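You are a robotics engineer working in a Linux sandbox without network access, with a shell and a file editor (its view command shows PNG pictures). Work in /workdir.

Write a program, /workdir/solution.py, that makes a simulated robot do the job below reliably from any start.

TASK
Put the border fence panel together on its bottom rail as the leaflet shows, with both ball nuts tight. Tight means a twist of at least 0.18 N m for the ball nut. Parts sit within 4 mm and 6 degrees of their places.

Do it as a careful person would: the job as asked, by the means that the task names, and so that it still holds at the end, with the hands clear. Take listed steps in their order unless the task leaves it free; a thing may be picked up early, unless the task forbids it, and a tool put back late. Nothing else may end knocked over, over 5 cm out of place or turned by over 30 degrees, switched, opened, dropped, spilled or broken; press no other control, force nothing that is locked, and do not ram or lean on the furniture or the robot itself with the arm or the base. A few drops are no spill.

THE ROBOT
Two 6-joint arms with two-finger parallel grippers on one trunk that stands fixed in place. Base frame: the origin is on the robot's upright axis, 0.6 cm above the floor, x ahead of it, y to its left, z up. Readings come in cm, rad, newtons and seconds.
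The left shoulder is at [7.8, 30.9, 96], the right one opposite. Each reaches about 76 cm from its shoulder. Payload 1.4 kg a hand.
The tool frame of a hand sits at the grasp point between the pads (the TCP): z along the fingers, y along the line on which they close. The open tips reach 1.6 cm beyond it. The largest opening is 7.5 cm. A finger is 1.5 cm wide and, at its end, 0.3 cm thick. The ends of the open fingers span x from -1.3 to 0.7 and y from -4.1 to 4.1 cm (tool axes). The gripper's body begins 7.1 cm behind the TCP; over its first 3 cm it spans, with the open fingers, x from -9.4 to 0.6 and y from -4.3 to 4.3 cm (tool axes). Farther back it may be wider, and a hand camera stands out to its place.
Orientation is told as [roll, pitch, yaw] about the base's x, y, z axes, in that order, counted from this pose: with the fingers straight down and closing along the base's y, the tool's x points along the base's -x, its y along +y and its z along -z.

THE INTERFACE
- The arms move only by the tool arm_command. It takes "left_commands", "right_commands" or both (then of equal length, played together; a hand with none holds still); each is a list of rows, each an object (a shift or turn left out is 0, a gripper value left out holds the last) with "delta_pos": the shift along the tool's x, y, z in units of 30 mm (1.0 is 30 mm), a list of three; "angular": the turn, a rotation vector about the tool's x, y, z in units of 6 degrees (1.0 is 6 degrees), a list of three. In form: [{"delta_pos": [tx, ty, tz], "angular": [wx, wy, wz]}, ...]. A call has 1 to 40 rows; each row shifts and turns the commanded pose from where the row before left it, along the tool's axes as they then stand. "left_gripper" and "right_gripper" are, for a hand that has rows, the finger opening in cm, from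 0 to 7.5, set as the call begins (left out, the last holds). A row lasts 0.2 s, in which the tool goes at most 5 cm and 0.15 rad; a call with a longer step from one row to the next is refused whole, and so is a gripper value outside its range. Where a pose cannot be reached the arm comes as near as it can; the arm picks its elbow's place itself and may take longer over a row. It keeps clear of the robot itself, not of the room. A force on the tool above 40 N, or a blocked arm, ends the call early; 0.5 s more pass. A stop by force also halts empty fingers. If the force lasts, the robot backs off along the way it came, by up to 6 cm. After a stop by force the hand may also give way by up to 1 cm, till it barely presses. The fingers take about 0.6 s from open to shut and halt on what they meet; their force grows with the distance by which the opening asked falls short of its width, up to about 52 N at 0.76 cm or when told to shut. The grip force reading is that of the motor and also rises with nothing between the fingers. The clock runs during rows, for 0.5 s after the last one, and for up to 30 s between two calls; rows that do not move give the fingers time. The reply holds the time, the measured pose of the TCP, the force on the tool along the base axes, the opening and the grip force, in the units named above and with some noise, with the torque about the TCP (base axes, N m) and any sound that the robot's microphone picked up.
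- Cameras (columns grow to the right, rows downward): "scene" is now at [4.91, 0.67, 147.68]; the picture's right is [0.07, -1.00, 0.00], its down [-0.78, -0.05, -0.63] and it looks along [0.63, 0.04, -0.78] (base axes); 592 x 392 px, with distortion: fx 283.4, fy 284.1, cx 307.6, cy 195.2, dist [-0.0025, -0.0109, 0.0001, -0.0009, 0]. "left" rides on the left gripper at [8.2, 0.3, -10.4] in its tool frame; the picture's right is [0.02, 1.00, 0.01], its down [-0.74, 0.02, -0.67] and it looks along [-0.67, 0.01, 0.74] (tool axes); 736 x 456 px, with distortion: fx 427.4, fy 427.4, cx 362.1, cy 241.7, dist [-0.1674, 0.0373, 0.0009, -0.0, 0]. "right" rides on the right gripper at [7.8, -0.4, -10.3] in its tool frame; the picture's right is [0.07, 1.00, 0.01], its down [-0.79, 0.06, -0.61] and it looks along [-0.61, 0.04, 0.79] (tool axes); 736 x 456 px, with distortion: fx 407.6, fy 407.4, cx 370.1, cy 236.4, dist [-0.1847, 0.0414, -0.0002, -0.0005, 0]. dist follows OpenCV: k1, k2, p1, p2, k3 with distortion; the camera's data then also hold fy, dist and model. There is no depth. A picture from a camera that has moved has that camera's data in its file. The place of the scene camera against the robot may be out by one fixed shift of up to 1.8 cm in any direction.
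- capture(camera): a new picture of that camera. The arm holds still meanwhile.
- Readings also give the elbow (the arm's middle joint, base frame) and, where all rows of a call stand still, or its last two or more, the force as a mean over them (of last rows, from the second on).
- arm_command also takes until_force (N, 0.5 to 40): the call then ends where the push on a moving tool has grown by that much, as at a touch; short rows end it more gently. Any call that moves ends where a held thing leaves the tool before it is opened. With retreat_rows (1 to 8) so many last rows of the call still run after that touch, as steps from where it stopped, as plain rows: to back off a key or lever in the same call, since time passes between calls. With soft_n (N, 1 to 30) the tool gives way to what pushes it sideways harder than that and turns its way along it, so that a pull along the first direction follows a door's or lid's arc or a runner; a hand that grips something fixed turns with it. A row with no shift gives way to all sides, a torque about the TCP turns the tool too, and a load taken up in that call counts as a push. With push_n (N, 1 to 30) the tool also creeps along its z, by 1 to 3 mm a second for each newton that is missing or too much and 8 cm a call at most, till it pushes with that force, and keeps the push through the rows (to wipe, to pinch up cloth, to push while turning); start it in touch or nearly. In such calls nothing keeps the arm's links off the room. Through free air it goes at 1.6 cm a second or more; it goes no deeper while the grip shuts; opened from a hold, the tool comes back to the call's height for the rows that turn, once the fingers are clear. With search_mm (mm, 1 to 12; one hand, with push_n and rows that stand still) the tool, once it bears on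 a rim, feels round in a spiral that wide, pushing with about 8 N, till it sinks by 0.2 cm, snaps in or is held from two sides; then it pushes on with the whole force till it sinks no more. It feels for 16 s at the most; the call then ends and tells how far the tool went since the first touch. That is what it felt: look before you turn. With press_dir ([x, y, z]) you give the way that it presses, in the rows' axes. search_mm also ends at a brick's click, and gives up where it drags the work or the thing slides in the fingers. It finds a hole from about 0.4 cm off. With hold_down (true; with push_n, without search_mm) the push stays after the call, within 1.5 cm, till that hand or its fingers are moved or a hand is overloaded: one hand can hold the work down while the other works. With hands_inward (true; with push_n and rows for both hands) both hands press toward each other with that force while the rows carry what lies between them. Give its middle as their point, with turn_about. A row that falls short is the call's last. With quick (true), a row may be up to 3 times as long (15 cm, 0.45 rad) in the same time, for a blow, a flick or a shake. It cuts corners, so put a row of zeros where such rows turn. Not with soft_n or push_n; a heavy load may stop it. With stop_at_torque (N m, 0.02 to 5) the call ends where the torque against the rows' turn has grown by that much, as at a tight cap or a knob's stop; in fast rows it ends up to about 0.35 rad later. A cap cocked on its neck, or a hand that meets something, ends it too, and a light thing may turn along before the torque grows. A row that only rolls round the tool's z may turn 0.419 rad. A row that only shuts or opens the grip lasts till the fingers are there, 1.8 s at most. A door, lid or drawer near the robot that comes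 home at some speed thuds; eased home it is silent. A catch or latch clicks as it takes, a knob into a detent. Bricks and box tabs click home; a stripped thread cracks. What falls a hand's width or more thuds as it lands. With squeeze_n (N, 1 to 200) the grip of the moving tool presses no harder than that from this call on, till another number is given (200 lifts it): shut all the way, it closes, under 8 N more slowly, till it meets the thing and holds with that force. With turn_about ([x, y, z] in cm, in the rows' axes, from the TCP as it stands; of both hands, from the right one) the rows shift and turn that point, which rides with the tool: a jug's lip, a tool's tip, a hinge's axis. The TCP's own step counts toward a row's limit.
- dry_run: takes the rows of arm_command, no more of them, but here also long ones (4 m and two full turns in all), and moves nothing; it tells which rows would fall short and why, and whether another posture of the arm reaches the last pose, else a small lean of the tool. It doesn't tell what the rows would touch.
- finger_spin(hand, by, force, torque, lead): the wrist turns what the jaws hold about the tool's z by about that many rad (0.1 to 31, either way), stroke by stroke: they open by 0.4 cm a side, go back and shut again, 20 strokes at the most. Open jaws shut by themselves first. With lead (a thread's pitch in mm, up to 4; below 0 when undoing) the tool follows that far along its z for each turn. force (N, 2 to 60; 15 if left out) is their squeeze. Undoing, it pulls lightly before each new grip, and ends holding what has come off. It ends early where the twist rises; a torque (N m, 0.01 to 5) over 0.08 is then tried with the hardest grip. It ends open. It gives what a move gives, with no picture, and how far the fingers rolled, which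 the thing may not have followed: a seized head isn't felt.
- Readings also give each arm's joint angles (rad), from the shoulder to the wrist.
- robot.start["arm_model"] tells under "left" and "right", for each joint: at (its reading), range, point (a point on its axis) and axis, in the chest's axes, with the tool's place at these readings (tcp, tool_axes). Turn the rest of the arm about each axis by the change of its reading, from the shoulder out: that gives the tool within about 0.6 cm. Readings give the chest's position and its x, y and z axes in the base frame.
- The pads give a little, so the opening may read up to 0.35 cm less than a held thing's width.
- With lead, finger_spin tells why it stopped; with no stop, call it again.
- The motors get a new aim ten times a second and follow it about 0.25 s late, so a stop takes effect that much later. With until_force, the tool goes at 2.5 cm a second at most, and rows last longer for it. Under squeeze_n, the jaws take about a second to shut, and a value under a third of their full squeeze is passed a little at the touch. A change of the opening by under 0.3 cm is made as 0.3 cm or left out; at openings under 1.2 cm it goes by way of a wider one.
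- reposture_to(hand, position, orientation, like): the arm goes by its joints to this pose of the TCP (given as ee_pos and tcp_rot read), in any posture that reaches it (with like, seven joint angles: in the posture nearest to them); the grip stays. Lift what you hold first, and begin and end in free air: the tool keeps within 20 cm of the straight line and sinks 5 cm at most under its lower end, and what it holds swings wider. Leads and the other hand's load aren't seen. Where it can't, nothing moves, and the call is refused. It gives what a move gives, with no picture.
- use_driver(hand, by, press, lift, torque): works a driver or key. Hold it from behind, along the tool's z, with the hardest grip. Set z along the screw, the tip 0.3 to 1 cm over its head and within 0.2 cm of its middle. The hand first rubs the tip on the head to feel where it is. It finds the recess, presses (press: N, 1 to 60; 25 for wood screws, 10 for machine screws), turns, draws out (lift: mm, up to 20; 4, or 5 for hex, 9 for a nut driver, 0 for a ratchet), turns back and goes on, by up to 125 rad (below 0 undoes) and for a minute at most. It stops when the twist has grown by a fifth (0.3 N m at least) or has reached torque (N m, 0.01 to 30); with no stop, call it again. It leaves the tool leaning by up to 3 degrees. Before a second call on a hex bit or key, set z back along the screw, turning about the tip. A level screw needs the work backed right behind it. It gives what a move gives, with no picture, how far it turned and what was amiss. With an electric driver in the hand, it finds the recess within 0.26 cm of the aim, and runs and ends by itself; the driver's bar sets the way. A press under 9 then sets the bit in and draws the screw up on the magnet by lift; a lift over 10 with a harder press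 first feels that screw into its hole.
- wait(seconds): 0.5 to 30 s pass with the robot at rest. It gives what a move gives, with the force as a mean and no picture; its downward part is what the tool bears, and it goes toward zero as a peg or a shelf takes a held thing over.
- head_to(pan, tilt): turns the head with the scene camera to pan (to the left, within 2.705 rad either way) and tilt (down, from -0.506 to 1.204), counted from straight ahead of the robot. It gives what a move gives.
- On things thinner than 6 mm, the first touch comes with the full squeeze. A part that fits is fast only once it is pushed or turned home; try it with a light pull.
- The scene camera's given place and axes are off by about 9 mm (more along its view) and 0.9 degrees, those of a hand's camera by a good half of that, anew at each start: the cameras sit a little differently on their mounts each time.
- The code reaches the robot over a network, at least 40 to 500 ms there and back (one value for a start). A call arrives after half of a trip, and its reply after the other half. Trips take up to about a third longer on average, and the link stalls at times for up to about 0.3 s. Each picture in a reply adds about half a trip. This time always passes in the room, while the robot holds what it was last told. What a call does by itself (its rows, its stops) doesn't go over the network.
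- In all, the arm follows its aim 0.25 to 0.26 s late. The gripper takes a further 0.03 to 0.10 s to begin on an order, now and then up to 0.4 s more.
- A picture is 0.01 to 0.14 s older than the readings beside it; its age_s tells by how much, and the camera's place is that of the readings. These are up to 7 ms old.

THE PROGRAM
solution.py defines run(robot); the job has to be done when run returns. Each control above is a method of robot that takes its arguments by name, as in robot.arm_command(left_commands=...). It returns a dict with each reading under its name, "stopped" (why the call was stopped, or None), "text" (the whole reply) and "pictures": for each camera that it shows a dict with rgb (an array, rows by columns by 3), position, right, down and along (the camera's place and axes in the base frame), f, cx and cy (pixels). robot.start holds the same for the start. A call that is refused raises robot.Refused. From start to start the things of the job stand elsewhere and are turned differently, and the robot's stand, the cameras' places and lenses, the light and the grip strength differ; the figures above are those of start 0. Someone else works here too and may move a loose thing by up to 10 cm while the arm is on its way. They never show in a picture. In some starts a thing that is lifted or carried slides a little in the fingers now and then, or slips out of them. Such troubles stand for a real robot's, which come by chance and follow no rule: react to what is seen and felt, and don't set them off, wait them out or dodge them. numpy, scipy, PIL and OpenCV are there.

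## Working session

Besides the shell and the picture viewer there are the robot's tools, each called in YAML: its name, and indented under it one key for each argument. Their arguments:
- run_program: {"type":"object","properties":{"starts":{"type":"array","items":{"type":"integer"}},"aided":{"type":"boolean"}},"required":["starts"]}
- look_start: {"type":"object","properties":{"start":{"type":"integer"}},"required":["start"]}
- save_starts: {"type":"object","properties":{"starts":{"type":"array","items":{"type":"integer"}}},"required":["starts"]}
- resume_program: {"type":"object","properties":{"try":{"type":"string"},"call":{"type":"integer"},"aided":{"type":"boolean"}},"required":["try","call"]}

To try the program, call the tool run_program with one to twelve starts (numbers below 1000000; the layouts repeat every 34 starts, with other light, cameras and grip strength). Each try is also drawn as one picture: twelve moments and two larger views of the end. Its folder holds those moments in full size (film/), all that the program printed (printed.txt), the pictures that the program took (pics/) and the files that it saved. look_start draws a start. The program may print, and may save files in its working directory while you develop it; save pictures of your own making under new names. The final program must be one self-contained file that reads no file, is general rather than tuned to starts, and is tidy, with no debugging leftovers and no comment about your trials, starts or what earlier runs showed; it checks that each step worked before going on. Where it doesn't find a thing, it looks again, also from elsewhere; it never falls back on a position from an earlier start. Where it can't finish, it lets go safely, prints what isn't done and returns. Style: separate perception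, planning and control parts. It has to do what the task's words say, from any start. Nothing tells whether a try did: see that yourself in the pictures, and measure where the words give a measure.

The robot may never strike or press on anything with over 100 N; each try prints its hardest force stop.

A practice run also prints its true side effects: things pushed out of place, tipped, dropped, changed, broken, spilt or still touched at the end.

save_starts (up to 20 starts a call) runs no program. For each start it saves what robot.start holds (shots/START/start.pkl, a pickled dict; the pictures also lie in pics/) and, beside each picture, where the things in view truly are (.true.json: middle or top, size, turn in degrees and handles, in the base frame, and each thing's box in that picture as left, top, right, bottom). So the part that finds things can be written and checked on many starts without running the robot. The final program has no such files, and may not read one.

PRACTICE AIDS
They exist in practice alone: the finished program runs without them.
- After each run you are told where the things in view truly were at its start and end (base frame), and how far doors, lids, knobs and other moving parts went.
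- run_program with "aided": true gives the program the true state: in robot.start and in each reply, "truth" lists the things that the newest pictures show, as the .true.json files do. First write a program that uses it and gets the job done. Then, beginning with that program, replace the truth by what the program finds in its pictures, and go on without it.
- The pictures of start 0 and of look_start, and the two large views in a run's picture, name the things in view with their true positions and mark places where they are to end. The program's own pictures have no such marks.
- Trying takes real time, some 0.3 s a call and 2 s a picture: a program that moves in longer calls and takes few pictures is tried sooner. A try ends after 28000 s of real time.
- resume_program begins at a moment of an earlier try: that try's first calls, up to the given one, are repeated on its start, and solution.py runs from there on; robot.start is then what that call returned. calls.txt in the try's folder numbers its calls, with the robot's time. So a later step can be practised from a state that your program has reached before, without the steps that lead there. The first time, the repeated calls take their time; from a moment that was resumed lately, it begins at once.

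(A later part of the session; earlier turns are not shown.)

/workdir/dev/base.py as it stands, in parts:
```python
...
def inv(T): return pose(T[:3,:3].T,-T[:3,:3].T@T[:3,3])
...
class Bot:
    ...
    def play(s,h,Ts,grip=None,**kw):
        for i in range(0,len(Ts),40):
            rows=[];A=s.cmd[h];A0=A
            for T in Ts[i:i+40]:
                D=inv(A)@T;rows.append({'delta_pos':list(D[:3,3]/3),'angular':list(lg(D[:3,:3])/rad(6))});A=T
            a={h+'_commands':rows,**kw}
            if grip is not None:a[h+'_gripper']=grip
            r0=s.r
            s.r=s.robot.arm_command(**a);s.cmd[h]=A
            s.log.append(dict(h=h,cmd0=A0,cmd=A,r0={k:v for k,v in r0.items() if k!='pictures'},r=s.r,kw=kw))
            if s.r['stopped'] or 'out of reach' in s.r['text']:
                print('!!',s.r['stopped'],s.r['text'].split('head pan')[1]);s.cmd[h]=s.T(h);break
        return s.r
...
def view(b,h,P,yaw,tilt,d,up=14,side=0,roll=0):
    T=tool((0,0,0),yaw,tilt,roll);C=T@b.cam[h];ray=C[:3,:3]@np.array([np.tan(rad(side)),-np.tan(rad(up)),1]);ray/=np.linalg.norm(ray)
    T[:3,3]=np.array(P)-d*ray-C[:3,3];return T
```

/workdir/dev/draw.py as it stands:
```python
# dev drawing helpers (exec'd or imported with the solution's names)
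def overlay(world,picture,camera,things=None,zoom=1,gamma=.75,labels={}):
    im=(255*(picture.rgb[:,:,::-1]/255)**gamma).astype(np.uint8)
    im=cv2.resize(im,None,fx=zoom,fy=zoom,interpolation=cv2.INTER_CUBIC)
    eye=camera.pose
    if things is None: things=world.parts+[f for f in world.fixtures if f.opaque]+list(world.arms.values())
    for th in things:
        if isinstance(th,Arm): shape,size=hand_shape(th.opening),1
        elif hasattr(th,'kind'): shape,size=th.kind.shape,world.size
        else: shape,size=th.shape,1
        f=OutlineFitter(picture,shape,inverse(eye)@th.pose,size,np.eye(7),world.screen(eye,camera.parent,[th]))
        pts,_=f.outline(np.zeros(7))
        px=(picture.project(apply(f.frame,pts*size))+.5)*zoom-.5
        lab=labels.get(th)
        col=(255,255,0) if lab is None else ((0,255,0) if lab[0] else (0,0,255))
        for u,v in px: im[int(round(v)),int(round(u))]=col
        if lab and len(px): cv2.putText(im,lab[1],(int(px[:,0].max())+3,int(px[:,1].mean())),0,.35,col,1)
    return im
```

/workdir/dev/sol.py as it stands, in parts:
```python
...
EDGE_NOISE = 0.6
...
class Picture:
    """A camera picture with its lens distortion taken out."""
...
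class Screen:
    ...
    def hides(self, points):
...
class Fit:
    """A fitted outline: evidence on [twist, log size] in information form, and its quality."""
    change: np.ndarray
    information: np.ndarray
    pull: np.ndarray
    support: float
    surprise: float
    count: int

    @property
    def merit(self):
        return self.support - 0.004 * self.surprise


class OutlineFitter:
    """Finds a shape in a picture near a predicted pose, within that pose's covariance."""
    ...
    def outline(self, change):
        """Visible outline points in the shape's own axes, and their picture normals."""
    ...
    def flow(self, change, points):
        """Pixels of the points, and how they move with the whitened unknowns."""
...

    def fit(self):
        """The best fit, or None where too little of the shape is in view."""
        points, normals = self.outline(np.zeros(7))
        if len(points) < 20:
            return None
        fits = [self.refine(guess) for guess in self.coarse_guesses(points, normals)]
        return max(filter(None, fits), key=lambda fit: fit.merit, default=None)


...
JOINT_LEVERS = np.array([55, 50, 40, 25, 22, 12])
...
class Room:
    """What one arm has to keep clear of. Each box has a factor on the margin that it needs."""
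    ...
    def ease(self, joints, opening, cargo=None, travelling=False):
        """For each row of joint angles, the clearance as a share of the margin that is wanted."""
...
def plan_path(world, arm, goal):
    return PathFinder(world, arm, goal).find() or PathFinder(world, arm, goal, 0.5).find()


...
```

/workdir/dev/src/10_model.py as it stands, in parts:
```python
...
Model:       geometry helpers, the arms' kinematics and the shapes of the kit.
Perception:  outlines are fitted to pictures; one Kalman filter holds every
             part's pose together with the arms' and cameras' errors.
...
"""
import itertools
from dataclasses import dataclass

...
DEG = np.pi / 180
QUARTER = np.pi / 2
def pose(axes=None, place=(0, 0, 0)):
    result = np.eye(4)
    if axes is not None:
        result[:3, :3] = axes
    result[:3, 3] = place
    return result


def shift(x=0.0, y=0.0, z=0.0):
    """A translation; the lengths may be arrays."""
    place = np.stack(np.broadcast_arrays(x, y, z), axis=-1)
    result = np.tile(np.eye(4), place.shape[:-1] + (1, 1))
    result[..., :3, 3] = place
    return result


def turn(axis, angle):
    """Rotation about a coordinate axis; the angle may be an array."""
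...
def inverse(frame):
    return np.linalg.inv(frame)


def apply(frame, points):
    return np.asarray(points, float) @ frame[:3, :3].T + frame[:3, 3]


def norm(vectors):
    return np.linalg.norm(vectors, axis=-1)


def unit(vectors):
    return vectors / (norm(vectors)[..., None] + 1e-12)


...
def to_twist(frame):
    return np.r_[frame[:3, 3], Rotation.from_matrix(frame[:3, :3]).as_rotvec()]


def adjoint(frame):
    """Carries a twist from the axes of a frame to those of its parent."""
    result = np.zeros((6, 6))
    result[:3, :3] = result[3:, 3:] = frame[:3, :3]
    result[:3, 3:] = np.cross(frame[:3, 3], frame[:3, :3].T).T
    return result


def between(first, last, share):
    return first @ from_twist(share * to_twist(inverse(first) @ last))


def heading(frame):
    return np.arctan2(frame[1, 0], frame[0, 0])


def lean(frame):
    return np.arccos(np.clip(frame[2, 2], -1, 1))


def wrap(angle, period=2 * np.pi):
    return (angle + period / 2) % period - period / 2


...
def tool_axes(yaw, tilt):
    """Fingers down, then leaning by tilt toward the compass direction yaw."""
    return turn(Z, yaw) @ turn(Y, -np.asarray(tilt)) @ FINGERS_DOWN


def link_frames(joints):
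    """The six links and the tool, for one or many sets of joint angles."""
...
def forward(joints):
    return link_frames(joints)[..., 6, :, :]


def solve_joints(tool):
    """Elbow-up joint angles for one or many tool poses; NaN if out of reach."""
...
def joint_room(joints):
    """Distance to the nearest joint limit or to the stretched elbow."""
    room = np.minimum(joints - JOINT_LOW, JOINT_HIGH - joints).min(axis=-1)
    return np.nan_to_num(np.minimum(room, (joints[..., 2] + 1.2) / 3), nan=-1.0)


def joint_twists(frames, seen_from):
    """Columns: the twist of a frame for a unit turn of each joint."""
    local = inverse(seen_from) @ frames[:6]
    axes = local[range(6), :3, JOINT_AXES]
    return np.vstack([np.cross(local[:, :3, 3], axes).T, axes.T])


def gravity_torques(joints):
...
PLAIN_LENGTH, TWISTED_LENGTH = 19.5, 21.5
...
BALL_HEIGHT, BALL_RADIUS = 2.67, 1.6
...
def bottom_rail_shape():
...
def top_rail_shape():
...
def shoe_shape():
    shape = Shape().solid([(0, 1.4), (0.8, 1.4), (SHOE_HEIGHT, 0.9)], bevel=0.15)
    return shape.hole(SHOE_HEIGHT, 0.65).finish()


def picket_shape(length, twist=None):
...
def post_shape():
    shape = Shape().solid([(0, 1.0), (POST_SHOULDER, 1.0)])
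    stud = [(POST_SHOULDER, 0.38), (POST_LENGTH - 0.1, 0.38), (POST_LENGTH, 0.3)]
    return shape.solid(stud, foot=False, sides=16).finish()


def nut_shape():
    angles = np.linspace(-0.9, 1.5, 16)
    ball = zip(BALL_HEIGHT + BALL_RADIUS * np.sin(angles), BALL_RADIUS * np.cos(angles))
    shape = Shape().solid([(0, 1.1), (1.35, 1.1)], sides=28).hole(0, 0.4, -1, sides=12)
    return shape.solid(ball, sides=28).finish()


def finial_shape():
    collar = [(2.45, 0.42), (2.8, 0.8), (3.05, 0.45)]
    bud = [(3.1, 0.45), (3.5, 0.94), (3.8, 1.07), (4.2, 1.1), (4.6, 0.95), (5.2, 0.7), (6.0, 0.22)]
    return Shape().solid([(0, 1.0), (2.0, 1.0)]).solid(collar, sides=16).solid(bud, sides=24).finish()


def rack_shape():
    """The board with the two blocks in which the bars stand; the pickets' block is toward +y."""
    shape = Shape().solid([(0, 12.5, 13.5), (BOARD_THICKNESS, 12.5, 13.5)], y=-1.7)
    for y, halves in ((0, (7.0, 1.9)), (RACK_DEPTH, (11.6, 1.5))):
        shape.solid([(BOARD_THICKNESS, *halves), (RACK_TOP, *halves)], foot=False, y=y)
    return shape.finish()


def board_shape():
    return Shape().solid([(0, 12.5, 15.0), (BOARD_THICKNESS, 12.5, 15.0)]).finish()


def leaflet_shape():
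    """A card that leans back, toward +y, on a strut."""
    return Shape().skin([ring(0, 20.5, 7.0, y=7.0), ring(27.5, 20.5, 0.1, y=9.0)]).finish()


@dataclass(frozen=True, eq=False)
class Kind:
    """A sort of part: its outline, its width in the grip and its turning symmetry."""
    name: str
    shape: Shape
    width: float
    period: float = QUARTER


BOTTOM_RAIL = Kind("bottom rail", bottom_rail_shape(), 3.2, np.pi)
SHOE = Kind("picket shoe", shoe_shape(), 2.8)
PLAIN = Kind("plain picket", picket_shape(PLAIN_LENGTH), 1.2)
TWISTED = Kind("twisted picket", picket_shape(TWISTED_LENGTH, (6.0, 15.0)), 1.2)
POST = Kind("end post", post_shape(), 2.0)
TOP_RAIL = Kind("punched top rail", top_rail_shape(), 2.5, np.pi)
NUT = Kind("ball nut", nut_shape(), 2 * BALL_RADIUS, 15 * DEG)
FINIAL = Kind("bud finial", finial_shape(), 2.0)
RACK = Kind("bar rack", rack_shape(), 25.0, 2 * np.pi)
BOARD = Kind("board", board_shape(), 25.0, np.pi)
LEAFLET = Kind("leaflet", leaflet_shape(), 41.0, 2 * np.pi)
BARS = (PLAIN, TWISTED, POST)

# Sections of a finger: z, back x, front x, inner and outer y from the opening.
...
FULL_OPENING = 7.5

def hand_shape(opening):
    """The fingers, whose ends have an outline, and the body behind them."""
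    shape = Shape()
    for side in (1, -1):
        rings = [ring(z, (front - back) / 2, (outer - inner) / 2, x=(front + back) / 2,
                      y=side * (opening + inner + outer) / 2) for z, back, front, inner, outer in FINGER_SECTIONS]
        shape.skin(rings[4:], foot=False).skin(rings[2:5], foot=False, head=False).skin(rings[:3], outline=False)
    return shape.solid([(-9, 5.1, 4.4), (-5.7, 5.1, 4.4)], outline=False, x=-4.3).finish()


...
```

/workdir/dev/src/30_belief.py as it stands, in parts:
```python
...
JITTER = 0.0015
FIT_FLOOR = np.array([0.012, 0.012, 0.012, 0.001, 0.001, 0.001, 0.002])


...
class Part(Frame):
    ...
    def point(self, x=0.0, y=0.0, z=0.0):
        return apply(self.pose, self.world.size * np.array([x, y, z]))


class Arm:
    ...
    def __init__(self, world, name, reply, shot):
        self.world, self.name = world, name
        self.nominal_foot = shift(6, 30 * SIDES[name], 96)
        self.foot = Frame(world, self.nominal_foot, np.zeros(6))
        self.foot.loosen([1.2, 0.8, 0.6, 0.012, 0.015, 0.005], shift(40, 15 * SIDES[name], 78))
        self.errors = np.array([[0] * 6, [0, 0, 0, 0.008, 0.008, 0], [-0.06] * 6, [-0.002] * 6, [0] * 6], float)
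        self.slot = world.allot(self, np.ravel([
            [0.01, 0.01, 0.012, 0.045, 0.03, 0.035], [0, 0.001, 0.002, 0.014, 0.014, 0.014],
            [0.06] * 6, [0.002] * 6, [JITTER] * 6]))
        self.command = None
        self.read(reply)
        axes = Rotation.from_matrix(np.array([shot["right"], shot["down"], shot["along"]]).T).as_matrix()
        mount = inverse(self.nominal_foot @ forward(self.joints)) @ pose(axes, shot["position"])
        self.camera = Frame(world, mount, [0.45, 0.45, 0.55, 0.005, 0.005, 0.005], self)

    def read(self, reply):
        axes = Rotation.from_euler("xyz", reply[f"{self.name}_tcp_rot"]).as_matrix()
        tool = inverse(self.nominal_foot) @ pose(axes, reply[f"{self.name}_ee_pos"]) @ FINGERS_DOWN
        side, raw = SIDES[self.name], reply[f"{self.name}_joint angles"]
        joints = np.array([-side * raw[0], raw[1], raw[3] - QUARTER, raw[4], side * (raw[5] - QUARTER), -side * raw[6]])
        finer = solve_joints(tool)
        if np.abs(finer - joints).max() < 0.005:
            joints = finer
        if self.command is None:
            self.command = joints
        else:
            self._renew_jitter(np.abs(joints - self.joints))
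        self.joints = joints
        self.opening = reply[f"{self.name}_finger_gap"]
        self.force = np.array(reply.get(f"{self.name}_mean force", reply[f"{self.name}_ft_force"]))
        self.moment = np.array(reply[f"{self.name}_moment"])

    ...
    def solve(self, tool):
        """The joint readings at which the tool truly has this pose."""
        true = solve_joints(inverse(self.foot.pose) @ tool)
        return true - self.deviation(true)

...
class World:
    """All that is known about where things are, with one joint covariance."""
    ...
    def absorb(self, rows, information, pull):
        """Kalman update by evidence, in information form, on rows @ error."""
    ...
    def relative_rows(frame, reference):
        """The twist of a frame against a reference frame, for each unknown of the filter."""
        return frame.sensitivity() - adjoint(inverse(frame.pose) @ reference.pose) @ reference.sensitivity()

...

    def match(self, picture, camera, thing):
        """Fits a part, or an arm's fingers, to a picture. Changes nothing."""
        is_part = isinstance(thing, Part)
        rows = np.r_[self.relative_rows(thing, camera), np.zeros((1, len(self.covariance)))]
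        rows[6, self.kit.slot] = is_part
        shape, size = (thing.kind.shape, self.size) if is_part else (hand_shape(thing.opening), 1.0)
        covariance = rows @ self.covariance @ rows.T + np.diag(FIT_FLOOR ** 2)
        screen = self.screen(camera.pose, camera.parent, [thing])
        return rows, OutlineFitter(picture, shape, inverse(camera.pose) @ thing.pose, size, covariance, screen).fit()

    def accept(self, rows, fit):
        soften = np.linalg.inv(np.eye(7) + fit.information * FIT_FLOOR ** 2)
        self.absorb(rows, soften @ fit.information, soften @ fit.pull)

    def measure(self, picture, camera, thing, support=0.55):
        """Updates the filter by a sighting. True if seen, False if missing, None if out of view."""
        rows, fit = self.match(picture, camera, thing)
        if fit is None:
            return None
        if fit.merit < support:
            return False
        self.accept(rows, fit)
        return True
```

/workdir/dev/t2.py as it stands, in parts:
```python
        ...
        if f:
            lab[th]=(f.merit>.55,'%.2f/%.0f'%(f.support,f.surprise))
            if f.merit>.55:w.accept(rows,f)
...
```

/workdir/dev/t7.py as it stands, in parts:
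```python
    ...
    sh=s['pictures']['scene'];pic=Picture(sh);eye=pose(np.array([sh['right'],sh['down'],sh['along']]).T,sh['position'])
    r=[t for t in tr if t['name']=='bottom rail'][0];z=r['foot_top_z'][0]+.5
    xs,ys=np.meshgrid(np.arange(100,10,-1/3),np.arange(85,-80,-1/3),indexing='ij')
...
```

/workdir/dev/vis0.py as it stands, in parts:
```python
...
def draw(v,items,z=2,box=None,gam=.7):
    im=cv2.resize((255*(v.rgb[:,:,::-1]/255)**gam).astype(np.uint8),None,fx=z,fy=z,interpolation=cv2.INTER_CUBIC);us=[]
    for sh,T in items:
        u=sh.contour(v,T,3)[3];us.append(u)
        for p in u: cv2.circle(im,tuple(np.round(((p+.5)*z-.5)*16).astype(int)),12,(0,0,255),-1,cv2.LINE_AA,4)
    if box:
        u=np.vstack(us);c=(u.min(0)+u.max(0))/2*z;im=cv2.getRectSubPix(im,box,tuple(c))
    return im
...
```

View /workdir/tmp/a.png

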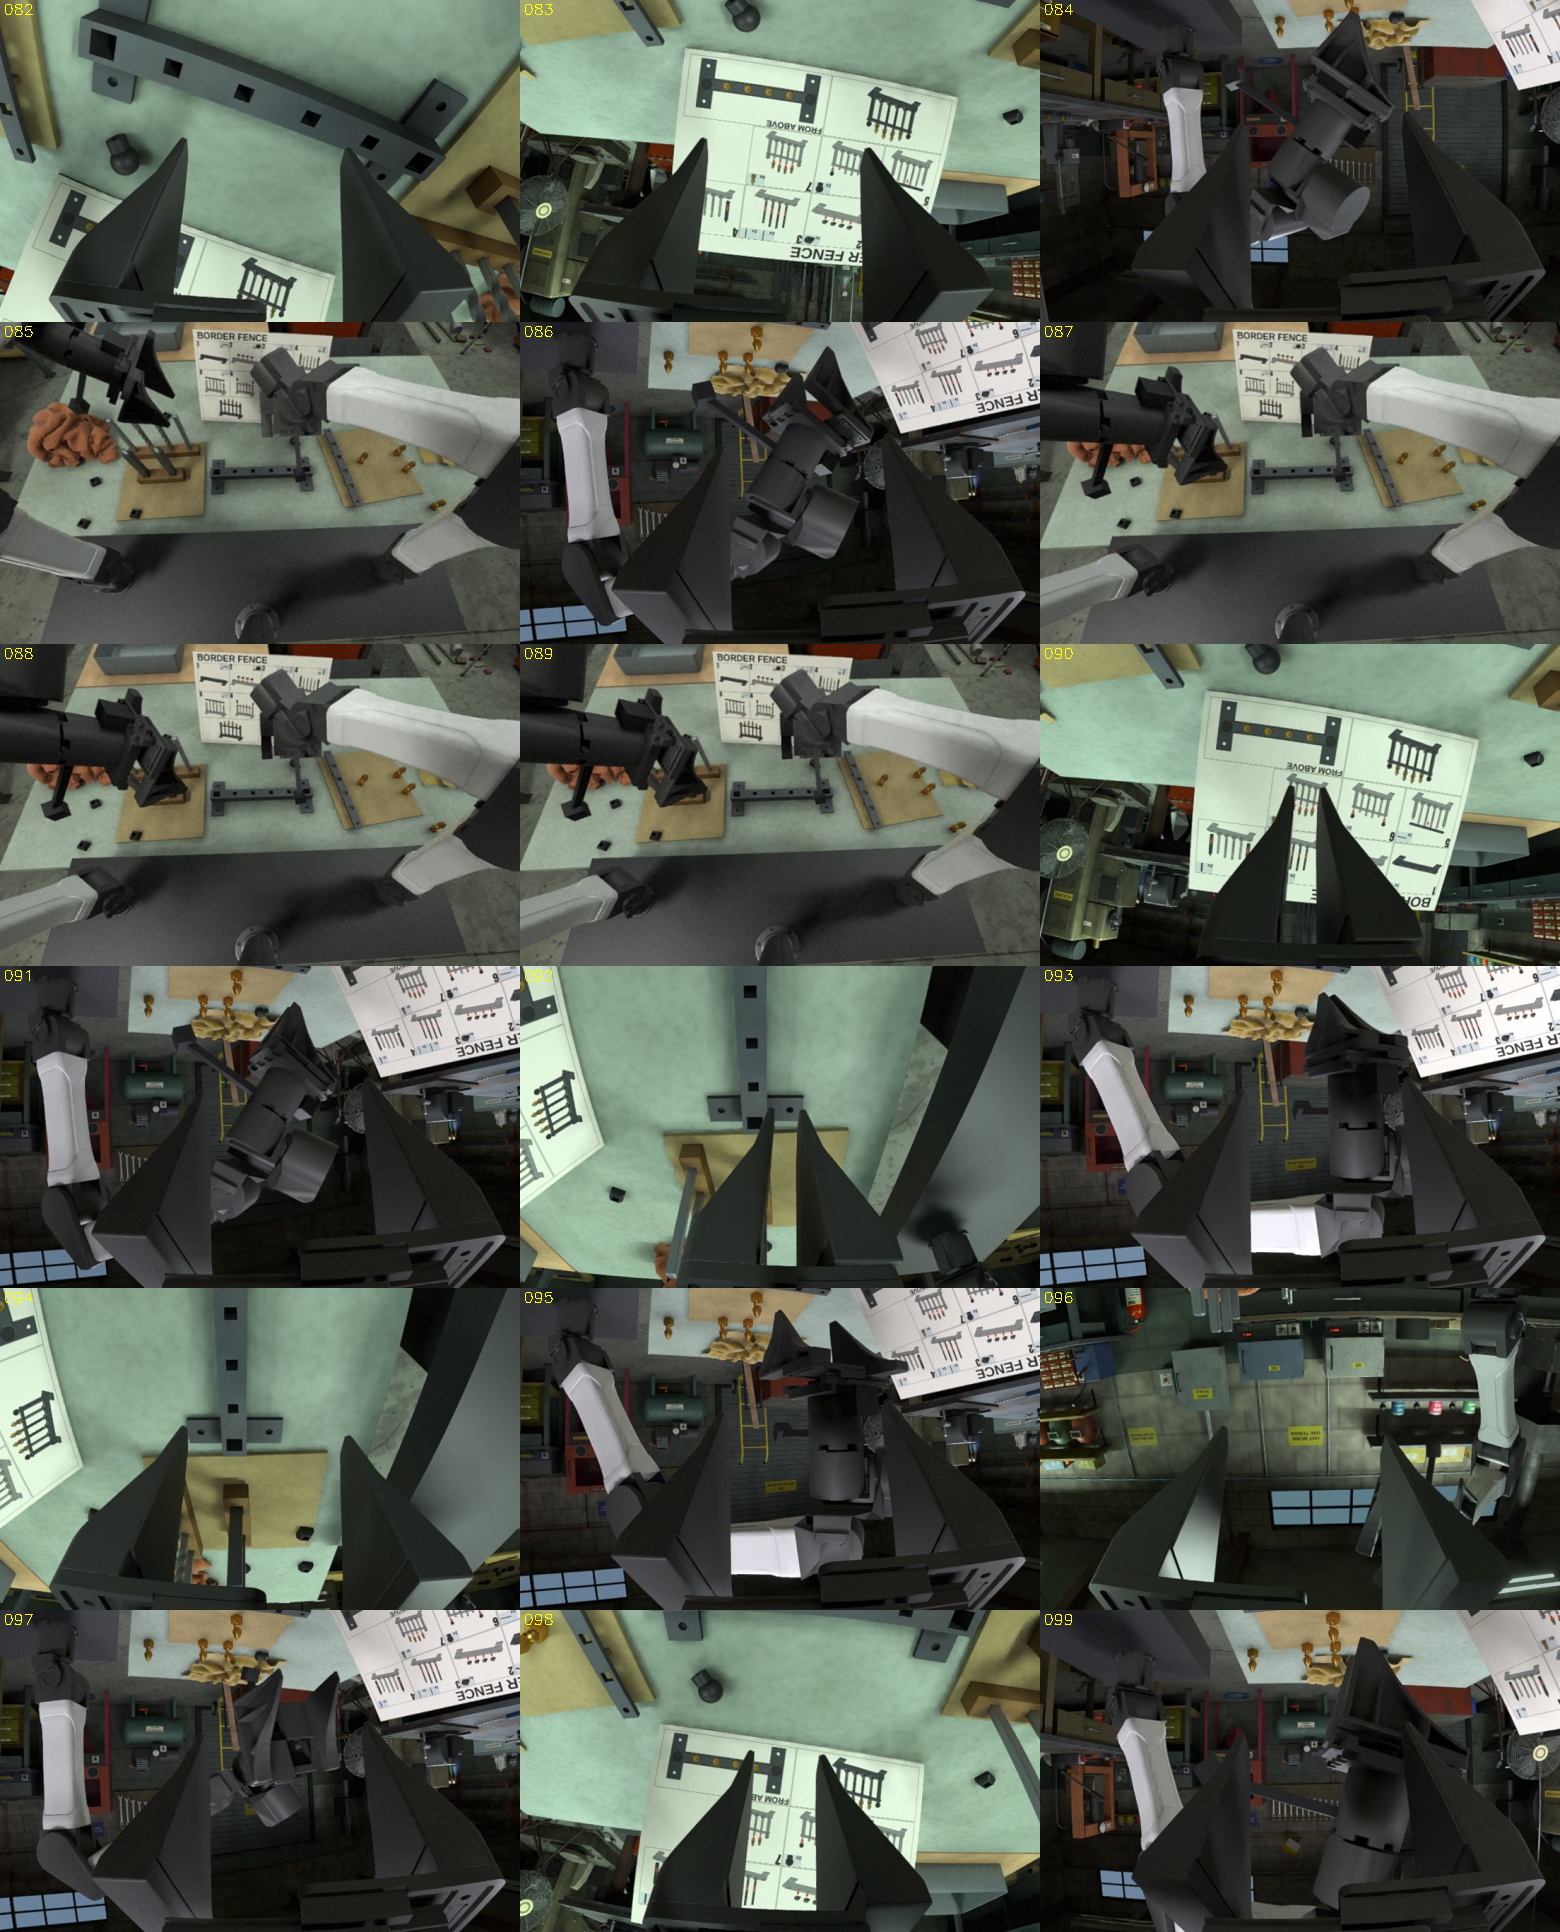

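```bash
cd /workdir/dev && python3 - <<'E'
p='src/20_outline.py';s=open(p).read()
s=s.replace('''    def fit(self):
''','''    def promise(self):
        """The information on the twist that a picture from here would give."""
        points, normals = self.outline(np.zeros(7))
        if len(points) < 25:
            return np.zeros((6, 6))
        rates = np.einsum("ni,nik->nk", normals, self.flow(np.zeros(7), points)[1]) @ np.linalg.inv(self.root)
        rates = (rates - rates.mean(axis=0))[:, :6]
        return rates.T @ rates * self.spacing / (8 * EDGE_NOISE ** 2)

    def fit(self):
''')
s=s.replace('''    count: int

''','''    count: int
    rows: np.ndarray = None
    floor: np.ndarray = None

''')
open(p,'w').write(s)
p='src/30_belief.py';s=open(p).read()
i=s.index('    def match(self')
s=s[:i]+'''    def match(self, picture, camera, thing):
        """Fits a part, or an arm's fingers, to a picture. Changes nothing."""
        is_part = isinstance(thing, Part)
        rows = np.r_[self.relative_rows(thing, camera), np.zeros((1, len(self.covariance)))]
        rows[6, self.kit.slot] = is_part
        shape, size = (thing.kind.shape, self.size) if is_part else (hand_shape(thing.opening), 1.0)
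        seen = inverse(camera.pose) @ thing.pose
        floor = fit_floor(seen, shape)
        screen = self.screen(camera.pose, camera.parent, [thing])
        fit = OutlineFitter(picture, shape, seen, size, rows @ self.covariance @ rows.T + floor, screen).fit()
        if fit:
            fit.rows, fit.floor = rows, floor
        return fit

    def accept(self, fit):
        soften = np.linalg.inv(np.eye(7) + fit.information @ fit.floor)
        self.absorb(fit.rows, soften @ fit.information, soften @ fit.pull)

    def measure(self, picture, camera, thing, merit=0.55):
        """Updates the filter by a sighting. True if seen, False if missing, None if out of view."""
        fit = self.match(picture, camera, thing)
        if fit is None:
            return None
        if fit.merit < merit:
            return False
        self.accept(fit)
        return True
'''
s=s.replace('''FIT_FLOOR = np.array([0.012, 0.012, 0.012, 0.001, 0.001, 0.001, 0.002])
''','''

def fit_floor(seen, shape):
    """The covariance that is left in even the best fit, largest along the line of sight."""
    sight = np.r_[shape.centre - inverse(seen)[:3, 3], np.zeros(4)]
    return np.diag(np.square([0.012] * 3 + [0.0015] * 3 + [0.002])) + 0.005 ** 2 * np.outer(sight, sight)
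''')
s=s.replace('''        self.command = None
        self.read(reply)
''','''        self.command, self.lens = None, Picture(shot)
        self.read(reply)
''')
s=s.replace('''        finer = solve_joints(tool)
        if np.abs(finer - joints).max() < 0.005:
            joints = finer
''','''        links, weights = link_frames(joints), np.repeat([0.05, 0.5], 3)
        twists = joint_twists(links, links[6]) * weights[:, None]
        miss = to_twist(inverse(links[6]) @ tool) * weights
        joints += np.linalg.solve(twists.T @ twists + np.eye(6), twists.T @ miss).clip(-0.002, 0.002)
''')
open(p,'w').write(s)
p='src/10_model.py';s=open(p).read()
s=s.replace("import itertools\n","import functools\nimport itertools\n")
s=s.replace("def hand_shape(opening):","@functools.lru_cache(maxsize=16)\ndef hand_shape(opening):")
open(p,'w').write(s)
E
cat > src/55_views.py <<'E'


# =============================================================================
# Planning: where to look from
# =============================================================================

@dataclass
class Mate:
    """A point on a carried part, and the point on another part that it has to meet."""
    part: Part
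    point: tuple
    base: Part
    base_point: tuple

    @property
    def here(self):
        return self.part.point(*self.point)

    @property
    def there(self):
        return self.base.point(*self.base_point)

    @property
    def doubt(self):
        """How ill known the sideways gap between the two points is."""
        covariance = self.part.world.doubt(self.part, self.base, self.here)
        return np.sqrt(np.linalg.eigvalsh(covariance[:2, :2])[-1])


def view_points(world, arm, target, distances, count=40, bearing=None):
    """Free joint angles, the handiest first, at which the arm's camera looks at a point."""
    random, tries = np.random.default_rng(), 2500
    tools = tool_axes(random.uniform(-2.6, 2.6, tries), random.uniform(-0.5, 1.1, tries))
    tools = tools @ turn(Z, random.normal(0, 0.15, tries))
    rays = unit(np.c_[random.uniform(-0.45, 0.45, tries), random.uniform(-0.33, -0.12, tries), np.ones(tries)])
    in_tool = apply(arm.camera.local, rays * random.uniform(*distances, (tries, 1)))
    tools[:, :3, 3] = target - np.einsum("nij,nj->ni", tools[:, :3, :3], in_tool)
    joints = arm.solve(tools)
    usable = (joint_room(joints) > 0.08) & (np.abs(joints[:, 4]) < 1.15)
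    joints, eyes = joints[usable], (tools[usable] @ arm.camera.local)[:, :3, 3]
    usable = ~world.screen(shift(*target), None, [arm, *world.parts]).hides(eyes - target)
    if bearing is not None:
        usable &= bearing(unit(eyes - target))
    joints = joints[usable][:5 * count]
    if len(joints):
        joints = joints[Room(world, arm).ease(joints, FULL_OPENING, travelling=True) > 1.1][:count]
    return joints[np.argsort(norm((joints - arm.joints) * JOINT_LEVERS))]


def sight(world, arm, joints, part, about):
    """Information that a picture would give on a part's twist, in world axes about a point."""
    eye = arm.links(joints)[6] @ arm.camera.local
    seen = inverse(eye) @ part.pose
    information = OutlineFitter(arm.lens, part.kind.shape, seen, world.size, np.eye(7),
                                world.screen(eye, arm, [part])).promise()
    information = np.linalg.solve(np.eye(6) + information @ fit_floor(seen, part.kind.shape)[:6, :6], information)
    carry = adjoint(inverse(part.pose) @ shift(*about))
    return carry.T @ information @ carry


def plan_view_of_mate(world, arm, mate):
    """The joint angles from which a picture tells most about a mate's gap, or None."""
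    rows = adjoint(shift(*-mate.here) @ mate.part.pose) @ world.relative_rows(mate.part, mate.base)
    known = np.linalg.inv(rows @ world.covariance @ rows.T + np.diag(np.square([0.05] * 3 + [0.001] * 3)))
    steady = np.diag(1 / np.square([0.2] * 3 + [0.004] * 3))

    def drawback(joints):
        of_part, of_base = (sight(world, arm, joints, each, mate.here) for each in (mate.part, mate.base))
        gained = of_part - of_part @ np.linalg.solve(of_part + of_base + steady, of_part)
        doubt = np.sqrt(np.trace(np.linalg.inv(known + gained)[:2, :2]))
        return doubt * (1 + 0.002 * norm((joints - arm.joints) * JOINT_LEVERS))

    return min(view_points(world, arm, (mate.here + mate.there) / 2, (15, 32)), key=drawback, default=None)


def plan_view_of_part(world, arm, part, distances, bearing=None):
    """Joint angles from which the arm's camera sees a part well, or None."""

    def merit(joints):
        seen = np.trace(sight(world, arm, joints, part, part.centre)[:3, :3])
        return np.sqrt(seen) / (1 + 0.004 * norm((joints - arm.joints) * JOINT_LEVERS))

    views = [(merit(joints), joints) for joints in view_points(world, arm, part.centre, distances, 20, bearing)]
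    return max((view for view in views if view[0] > 0), key=lambda view: view[0], default=(0, None))[1]
E
cat > src/60_driver.py <<'E'


# =============================================================================
# Control: moving the arms
# =============================================================================

ROW_SHIFT, ROW_TURN, MOST_ROWS = 3.0, 6 * DEG, 40
FRICTION = np.array([0.005, 0.0045, 0.003, 0.005, 0.0075, 0.007])
FRICTION_UNDER_LOAD = np.array([0, 0.001, 0.0014, 0.003, 0.003, 0])
SMALLEST_STEP = np.array([0.0025, 0.004, 0.005, 0.006, 0.007, 0.006])
STEP_NOISE = np.array([0.0012, 0.002, 0.0025, 0.0025, 0.0022, 0.0022])
COMPLIANCE = 1 / np.array([80, 80, 80, 15, 10, 10])
JOINT_SETS = np.array(list(itertools.product((0, 1), repeat=6)))[1:]


class Setback(Exception):
    """A step did not work out; it may be tried again."""


class Trail:
    """Learns how far each joint rests behind its command: by friction, by a load and by an offset."""

    def __init__(self, arm):
        self.arm = arm
        self.gains = np.tile([1.0, 1.0, 0.0], (6, 1))
        self.covariance = np.tile(np.diag(np.square([0.4, 0.8, 0.003])), (6, 1, 1))
        self.ways = np.zeros(6)

    def terms(self, joints, ways):
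        borne, load = np.zeros(6), self.arm.load
        if load:
            links = link_frames(joints)
            centre = apply(links[6] @ load.local, load.kind.shape.centre)
            borne = joint_twists(links, shift(*centre))[2] * 0.0981 * load.kind.mass
        friction = FRICTION + FRICTION_UNDER_LOAD * np.abs(gravity_torques(joints) - borne)
        return np.c_[ways * friction, borne * COMPLIANCE, np.ones(6)]

    def lead(self, joints, ways):
        return (self.terms(joints, ways) * self.gains).sum(axis=1)

    def learn(self, moved):
        terms = self.terms(self.arm.joints, self.ways) * moved[:, None]
        cross = np.einsum("jab,jb->ja", self.covariance, terms)
        variance = (cross * terms).sum(axis=1) + 0.003 ** 2
        miss = self.arm.command - self.arm.joints - (terms * self.gains).sum(axis=1)
        self.gains += cross * (np.clip(miss, -3 * np.sqrt(variance), 3 * np.sqrt(variance)) / variance)[:, None]
        self.gains[:, 0] = self.gains[:, 0].clip(0.3, 3.0)
        self.covariance -= cross[:, :, None] * cross[:, None] / variance[:, None, None]
        self.covariance += np.diag(np.square([0.03, 0.02, 0.0002]))

    def forget_offset(self):
        self.gains[:, 2] = self.covariance[:, 2] = self.covariance[:, :, 2] = 0
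        self.covariance[:, 2, 2] = 0.01 ** 2


class Driver:
    """Turns wished poses into rows for the robot, and keeps the arms' readings fresh."""

    def __init__(self, robot, world):
        self.robot, self.world = robot, world
        self.trails = {arm: Trail(arm) for arm in world.arms.values()}

    def call(self, name, **arguments):
        try:
            reply = getattr(self.robot, name)(**arguments)
        except self.robot.Refused as refusal:
            raise Setback(f"{name} was refused: {refusal}") from refusal
        for arm in self.world.arms.values():
            arm.read(reply)
        return reply

    def play(self, arm, commands, opening=None, **options):
        """Plays joint commands, one to a row. Tells whether all of them were carried out."""
        for first in range(0, len(commands), MOST_ROWS):
            some = commands[first:first + MOST_ROWS]
            tools = forward(np.vstack([arm.command, some]))
            steps = [to_twist(step) for step in inverse(tools[:-1]) @ tools[1:]]
            options[f"{arm.name}_commands"] = [
                {"delta_pos": (step[:3] / ROW_SHIFT).tolist(), "angular": (step[3:] / ROW_TURN).tolist()}
                for step in steps]
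            if opening is not None:
                options[f"{arm.name}_gripper"] = float(np.clip(opening, 0, FULL_OPENING))
            reply = self.call("arm_command", **options)
            arm.command = np.array(some[-1])
            if reply["stopped"] or "out of reach" in reply["text"]:
                arm.command = arm.joints
                self.trails[arm].forget_offset()
                return False
        return True

    def follow(self, arm, way, opening=None, free=True, **options):
        """Leads the joints along a way, with commands that run ahead by what they trail."""
        trail, at, commands = self.trails[arm], arm.joints, []
        turned_at = at
        for joints in way:
            moves = np.abs(joints - at) > 0.3 * SMALLEST_STEP
            ways = np.where(moves, np.sign(joints - at), trail.ways)
            turned_at = np.where(ways != trail.ways, at, turned_at)
            trail.ways, at = ways, np.where(moves, joints, at)
            commands.append(joints + trail.lead(joints, ways))
        done = self.play(arm, commands, opening, **options)
        if done and free:
            trail.learn((arm.joints - turned_at) * trail.ways > 0.003)
        return done

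    def travel(self, arm, goal, opening=None):
        """Goes to the joint angles by a free path."""
        path = plan_path(self.world, arm, goal) if np.isfinite(goal).all() else None
        if path is None:
            raise Setback(f"the {arm.name} arm finds no way")
        way = []
        for start, stop in zip(path, path[1:]):
            for count in itertools.count(2):
                steps = np.minimum(np.minimum(np.arange(count) + 1, np.arange(count)[::-1] + 0.4) / 2.5, 1)
                leg = start + np.r_[0, np.cumsum(steps)][:, None] / steps.sum() * (stop - start)
                rows = inverse(forward(leg[:-1])) @ forward(leg[1:])
                if norm(rows[:, :3, 3]).max() < 3.2 and Rotation.from_matrix(rows[:, :3, :3]).magnitude().max() < 0.13:
                    break
            way += list(leg[1:])
        if not self.follow(arm, way, opening):
            raise Setback(f"the {arm.name} arm was stopped on its way")

    def glide(self, arm, tool, step=0.7, **options):
        """Goes straight to a tool pose."""
        twist = to_twist(inverse(arm.pose) @ tool)
        count = int(max(norm(twist[:3]) / step, norm(twist[3:]) / 0.06)) + 2
        way = arm.solve(np.array([between(arm.pose, tool, share) for share in np.linspace(0, 1, count + 1)]))
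        if joint_room(way).min() < -0.02:
            raise Setback(f"the {arm.name} arm cannot reach that far")
        way += (arm.joints - way[0]) * np.linspace(1, 0, count + 1)[:, None]
        return self.follow(arm, way[1:], **options)

    def settle(self, arm, tool, point, tolerances, tries=8, free=True):
        """Nudges the joints till the tool has the pose, judged in world axes at a point riding on it.

        A joint that sticks moves only by jumps, so each nudge uses the set of
        joints that is likely to leave the least error.
        """
        trail, riding = self.trails[arm], apply(inverse(arm.pose), point)
        boost = np.zeros(6)
        for attempt in range(tries + 1):
            now = arm.pose
            miss = np.r_[apply(tool, riding) - apply(now, riding), to_twist(tool @ inverse(now))[3:]] / tolerances
            if norm(miss) < 1 + 0.07 * attempt or attempt == tries:
                return norm(miss)
            twists = joint_twists(arm.links(arm.joints), shift(*apply(now, riding))) / np.array(tolerances)[:, None]
            chosen = twists * JOINT_SETS[:, None]
            steps = np.linalg.pinv(chosen) @ miss * JOINT_SETS
            steps = np.sign(steps) * np.clip(np.abs(steps), SMALLEST_STEP, 0.03)
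            step = steps[np.argmin(norm(miss - steps @ twists.T) ** 2 + ((chosen * STEP_NOISE) ** 2).sum(axis=(1, 2)))]
            boost *= np.sign(step) == trail.ways
            trail.ways, before = np.where(step != 0, np.sign(step), trail.ways), arm.joints
            resting = np.clip(arm.command - before, trail.lead(before, -0.8), trail.lead(before, 0.8))
            command = before + np.where(step != 0, step + trail.lead(before, trail.ways) + boost * trail.ways, resting)
            self.play(arm, [(arm.command + command) / 2, command] if norm(step) > 0.02 else [command])
            moved = (arm.joints - before) * np.sign(step) > 0.0015
            boost = np.where(moved, 0, boost + 0.4 * SMALLEST_STEP)
            if free:
                trail.learn(moved)

    def grip(self, arm, opening):
        """Sets the fingers and waits till they are at rest."""
        self.play(arm, [arm.command], opening)
        for _ in range(3):
            before = arm.opening
            if opening and abs(before - opening) < 0.3:
                break
            self.play(arm, [arm.command])
            if abs(arm.opening - before) < 0.03:
                break
E
python3 - <<'E'
p='src/10_model.py';s=open(p).read()
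i=s.index('@dataclass(frozen=True, eq=False)');j=s.index('BARS = (')
s=s[:i]+'''@dataclass(frozen=True, eq=False)
class Kind:
    """A sort of thing: its outline, its turning symmetry, its width in the grip and its mass in kg."""
    name: str
    shape: Shape
    period: float
    width: float = 0.0
    mass: float = 0.0


BOTTOM_RAIL = Kind("bottom rail", bottom_rail_shape(), np.pi, 3.2)
SHOE = Kind("picket shoe", shoe_shape(), QUARTER, 2.8, 0.03)
PLAIN = Kind("plain picket", picket_shape(PLAIN_LENGTH), QUARTER, 1.2, 0.1)
TWISTED = Kind("twisted picket", picket_shape(TWISTED_LENGTH, (6.0, 15.6)), QUARTER, 1.2, 0.11)
POST = Kind("end post", post_shape(), QUARTER, 2.0, 0.22)
TOP_RAIL = Kind("punched top rail", top_rail_shape(), np.pi, 2.5, 0.19)
NUT = Kind("ball nut", nut_shape(), 15 * DEG, 2 * BALL_RADIUS, 0.07)
FINIAL = Kind("bud finial", finial_shape(), QUARTER, 2.0, 0.04)
RACK = Kind("bar rack", rack_shape(), 2 * np.pi)
BOARD = Kind("board", board_shape(), np.pi)
LEAFLET = Kind("leaflet", leaflet_shape(), 2 * np.pi)
'''+s[j:]
open(p,'w').write(s)
E
cat > src/65_eyes.py <<'E'


class Eyes:
    """Takes pictures and brings what they show into the world."""

    def __init__(self, robot, world):
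        self.robot, self.world = robot, world

    def capture(self, name):
        return Picture(self.robot.capture(camera=name)["pictures"][name])

    def look(self, arm, *wanted):
        """Measures the wanted things, and the near ones, with a hand's camera. Tells which were seen."""
        world, picture = self.world, self.capture(arm.name)
        eye = arm.camera.pose[:3, 3]
        near = [part for part in world.parts if norm(part.centre - eye) < 42 and part.kind not in (BOARD, LEAFLET, RACK)]
        order = dict.fromkeys([world.rail, *wanted, *near])
        return {thing: world.measure(picture, arm.camera, thing, 0.5 if thing in wanted else 0.7) for thing in order}
E
sed -i 's/world.parts+\[f for f in world.fixtures if f.opaque\]/world.parts/' draw.py
cat > hooks.py <<'E'
# dev hooks: logging, overlays, checkpoints. Exec'd inside the solution's namespace.
import pickle,time,os,copy
np.set_printoptions(precision=2,suppress=True,linewidth=200)
exec(open('/workdir/dev/draw.py').read());exec(open('/workdir/dev/lay.py').read())
class H: calls=0;t=0;n=0;truth=[];labels={};world=None;shot=None;verbose=False;t0=time.time();pic=None;cam=None;reply=None
def log(*a): print('[%d %.0f]'%(H.calls,H.t),*a,flush=True)
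ALLK={k.name:k for k in list(globals().values()) if isinstance(k,Kind)}
class Pk(pickle.Pickler):
    def persistent_id(s,o):
        if isinstance(o,Kind): return o.name
        if isinstance(o,Spy): return '@robot'
        if isinstance(o,Picture): return ('@pic',o.meta)
class Upk(pickle.Unpickler):
    def persistent_load(s,i):
        if isinstance(i,tuple): m=dict(i[1]);m['rgb']=np.zeros(m['shape'],np.uint8);return Picture(m)
        return getattr(H,'robot',None) if i=='@robot' else ALLK[i]
def dump(o,f):
    with open(f,'wb') as h: Pk(h).dump(o)
def undump(f): return Upk(open(f,'rb')).load()
_pi=Picture.__init__
def _pinit(s,shot): _pi(s,shot);s.meta={k:v for k,v in shot.items() if k!='rgb'};s.meta['shape']=shot['rgb'].shape
Picture.__init__=_pinit
def flush_overlay():
    if H.pic is not None and H.world is not None:
        im=overlay(H.world,H.pic,H.cam,labels=H.labels,zoom=1 if H.pic.rgb.shape[1]>700 else 2)
        cv2.imwrite('p%03d_%d%s.jpg'%(H.n-1,H.calls,H.name[0]),im,[1,92])
        log('pic',H.n-1,H.name,' '.join('%s%s:%s'%('' if v[0] else '!',k.kind.name.replace('picket ','').replace('bud ','').replace('ball ','').replace('end ','')[:2] if hasattr(k,'kind') else 'hand',v[1]) for k,v in H.labels.items()))
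    H.pic=None;H.labels={}
class Spy:
    def __init__(s,r): s.r=r;s.start=r.start;s.Refused=r.Refused;H.robot=s;H.truth=r.start.get('truth') or []
    def __getattr__(s,name):
        def f(**kw):
            flush_overlay();H.calls+=1
            try: r=getattr(s.r,name)(**kw)
            except s.Refused as e: log('REFUSED',e);raise
            H.t=r.get('time',H.t);H.reply=r
            if r.get('truth'): H.truth=r['truth']
            if name=='capture':
                sh=r['pictures'][kw['camera']];H.name=kw['camera'];os.makedirs('raw',exist_ok=True)
                dump(dict(meta={k:v for k,v in sh.items() if k!='rgb'},png=cv2.imencode('.jpg',sh['rgb'],[1,97,cv2.IMWRITE_JPEG_SAMPLING_FACTOR,cv2.IMWRITE_JPEG_SAMPLING_FACTOR_444])[1],world=H.world,truth=H.truth,cam=kw['camera']),'raw/%03d.pkl'%H.n);H.n+=1
            else:
                extra=[l for l in r['text'].split('head pan')[-1].split('\n')[1:] if l.strip() and not l.startswith('truth')]
                if r.get('stopped') or extra: log('!!',name,r.get('stopped'),' | '.join(extra)[:400])
            return r
        return f
_m=World.match
def _match(s,picture,camera,thing,*a,**k):
    f=_m(s,picture,camera,thing,*a,**k);H.pic,H.cam,H.world=picture,camera,s
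    if f: H.labels[thing]=(False,'%.2f/%.0f'%(f.support,f.surprise));f.thing=thing
    return f
World.match=_match
_a=World.accept
def _accept(s,f): _a(s,f);H.labels[f.thing]=(True,'%.2f/%.0f'%(f.support,f.surprise))
World.accept=_accept
_s=Driver.settle
def _settle(s,arm,tool,point,tol,*a,**k):
    c=H.calls;rid=apply(inverse(arm.pose),point);e0=apply(tool,rid)-point;r=_s(s,arm,tool,point,tol,*a,**k)
    log('   settle',H.calls-c,'%.2f'%r,e0,'->',apply(tool,rid)-apply(arm.pose,rid),'F',arm.force);return r
Driver.settle=_settle
def true_of(part):
    c=[t for t in H.truth if t['name']==part.kind.name]
    return min(c,key=lambda t:norm(np.array(t['centre'])-part.centre),default=None)
def rel_truth(part):
    t,r=true_of(part),true_of(part.world.rail)
    if not t or not r: return 'no truth'
    yaw=wrap(r['yaw']*DEG+QUARTER,np.pi)-QUARTER;R=shift(*r['centre'][:2],r['foot_top_z'][0])@turn(Z,yaw);k=r['size'][0]/32
    return 'true %s yaw %.0f tilt %s | believed %s yaw %.1f lean %.1f'%(apply(inverse(R),t['centre'])/k,wrap(t['yaw']*DEG-yaw,QUARTER)/DEG,t['tilt'],apply(inverse(part.world.rail.pose),part.centre)/part.world.size,wrap(heading(part.pose)-heading(part.world.rail.pose),QUARTER)/DEG,lean(part.pose)/DEG)
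def checkpoint(obj,tag):
    flush_overlay();dump((obj,H.calls,H.n),'ck_%d.pkl'%H.calls);log('CHECKPOINT',tag,'real %.0fs'%(time.time()-H.t0))
def restore(f):
    obj,H.calls,H.n=undump(f);return obj
E
cat > build.py <<'E'
import glob,sys,os
src=''.join(open(f).read() for f in sorted(glob.glob('/workdir/dev/src/*.py')))
open('/workdir/dev/sol.py','w').write(src+"\nexec(open('/workdir/dev/hooks.py').read())\n")
if len(sys.argv)>1:
    if sys.argv[1]=='final': open('/workdir/solution.py','w').write(src)
    else: open('/workdir/solution.py','w').write("import sys\nsys.path.insert(0,'/workdir/dev')\nimport sol\nfrom sol import *\nARGS=%r\n"%sys.argv[2:]+open('/workdir/dev/'+sys.argv[1]).read())
E
df -h /workdir | tail -1; cat ../runs/002_start1/printed.txt | head -40 | cut -c1-300
```

```text
/dev/vda        252G  1.8G   80G   3% /cat: ../runs/002_start1/printed.txt: No such file or directory
```

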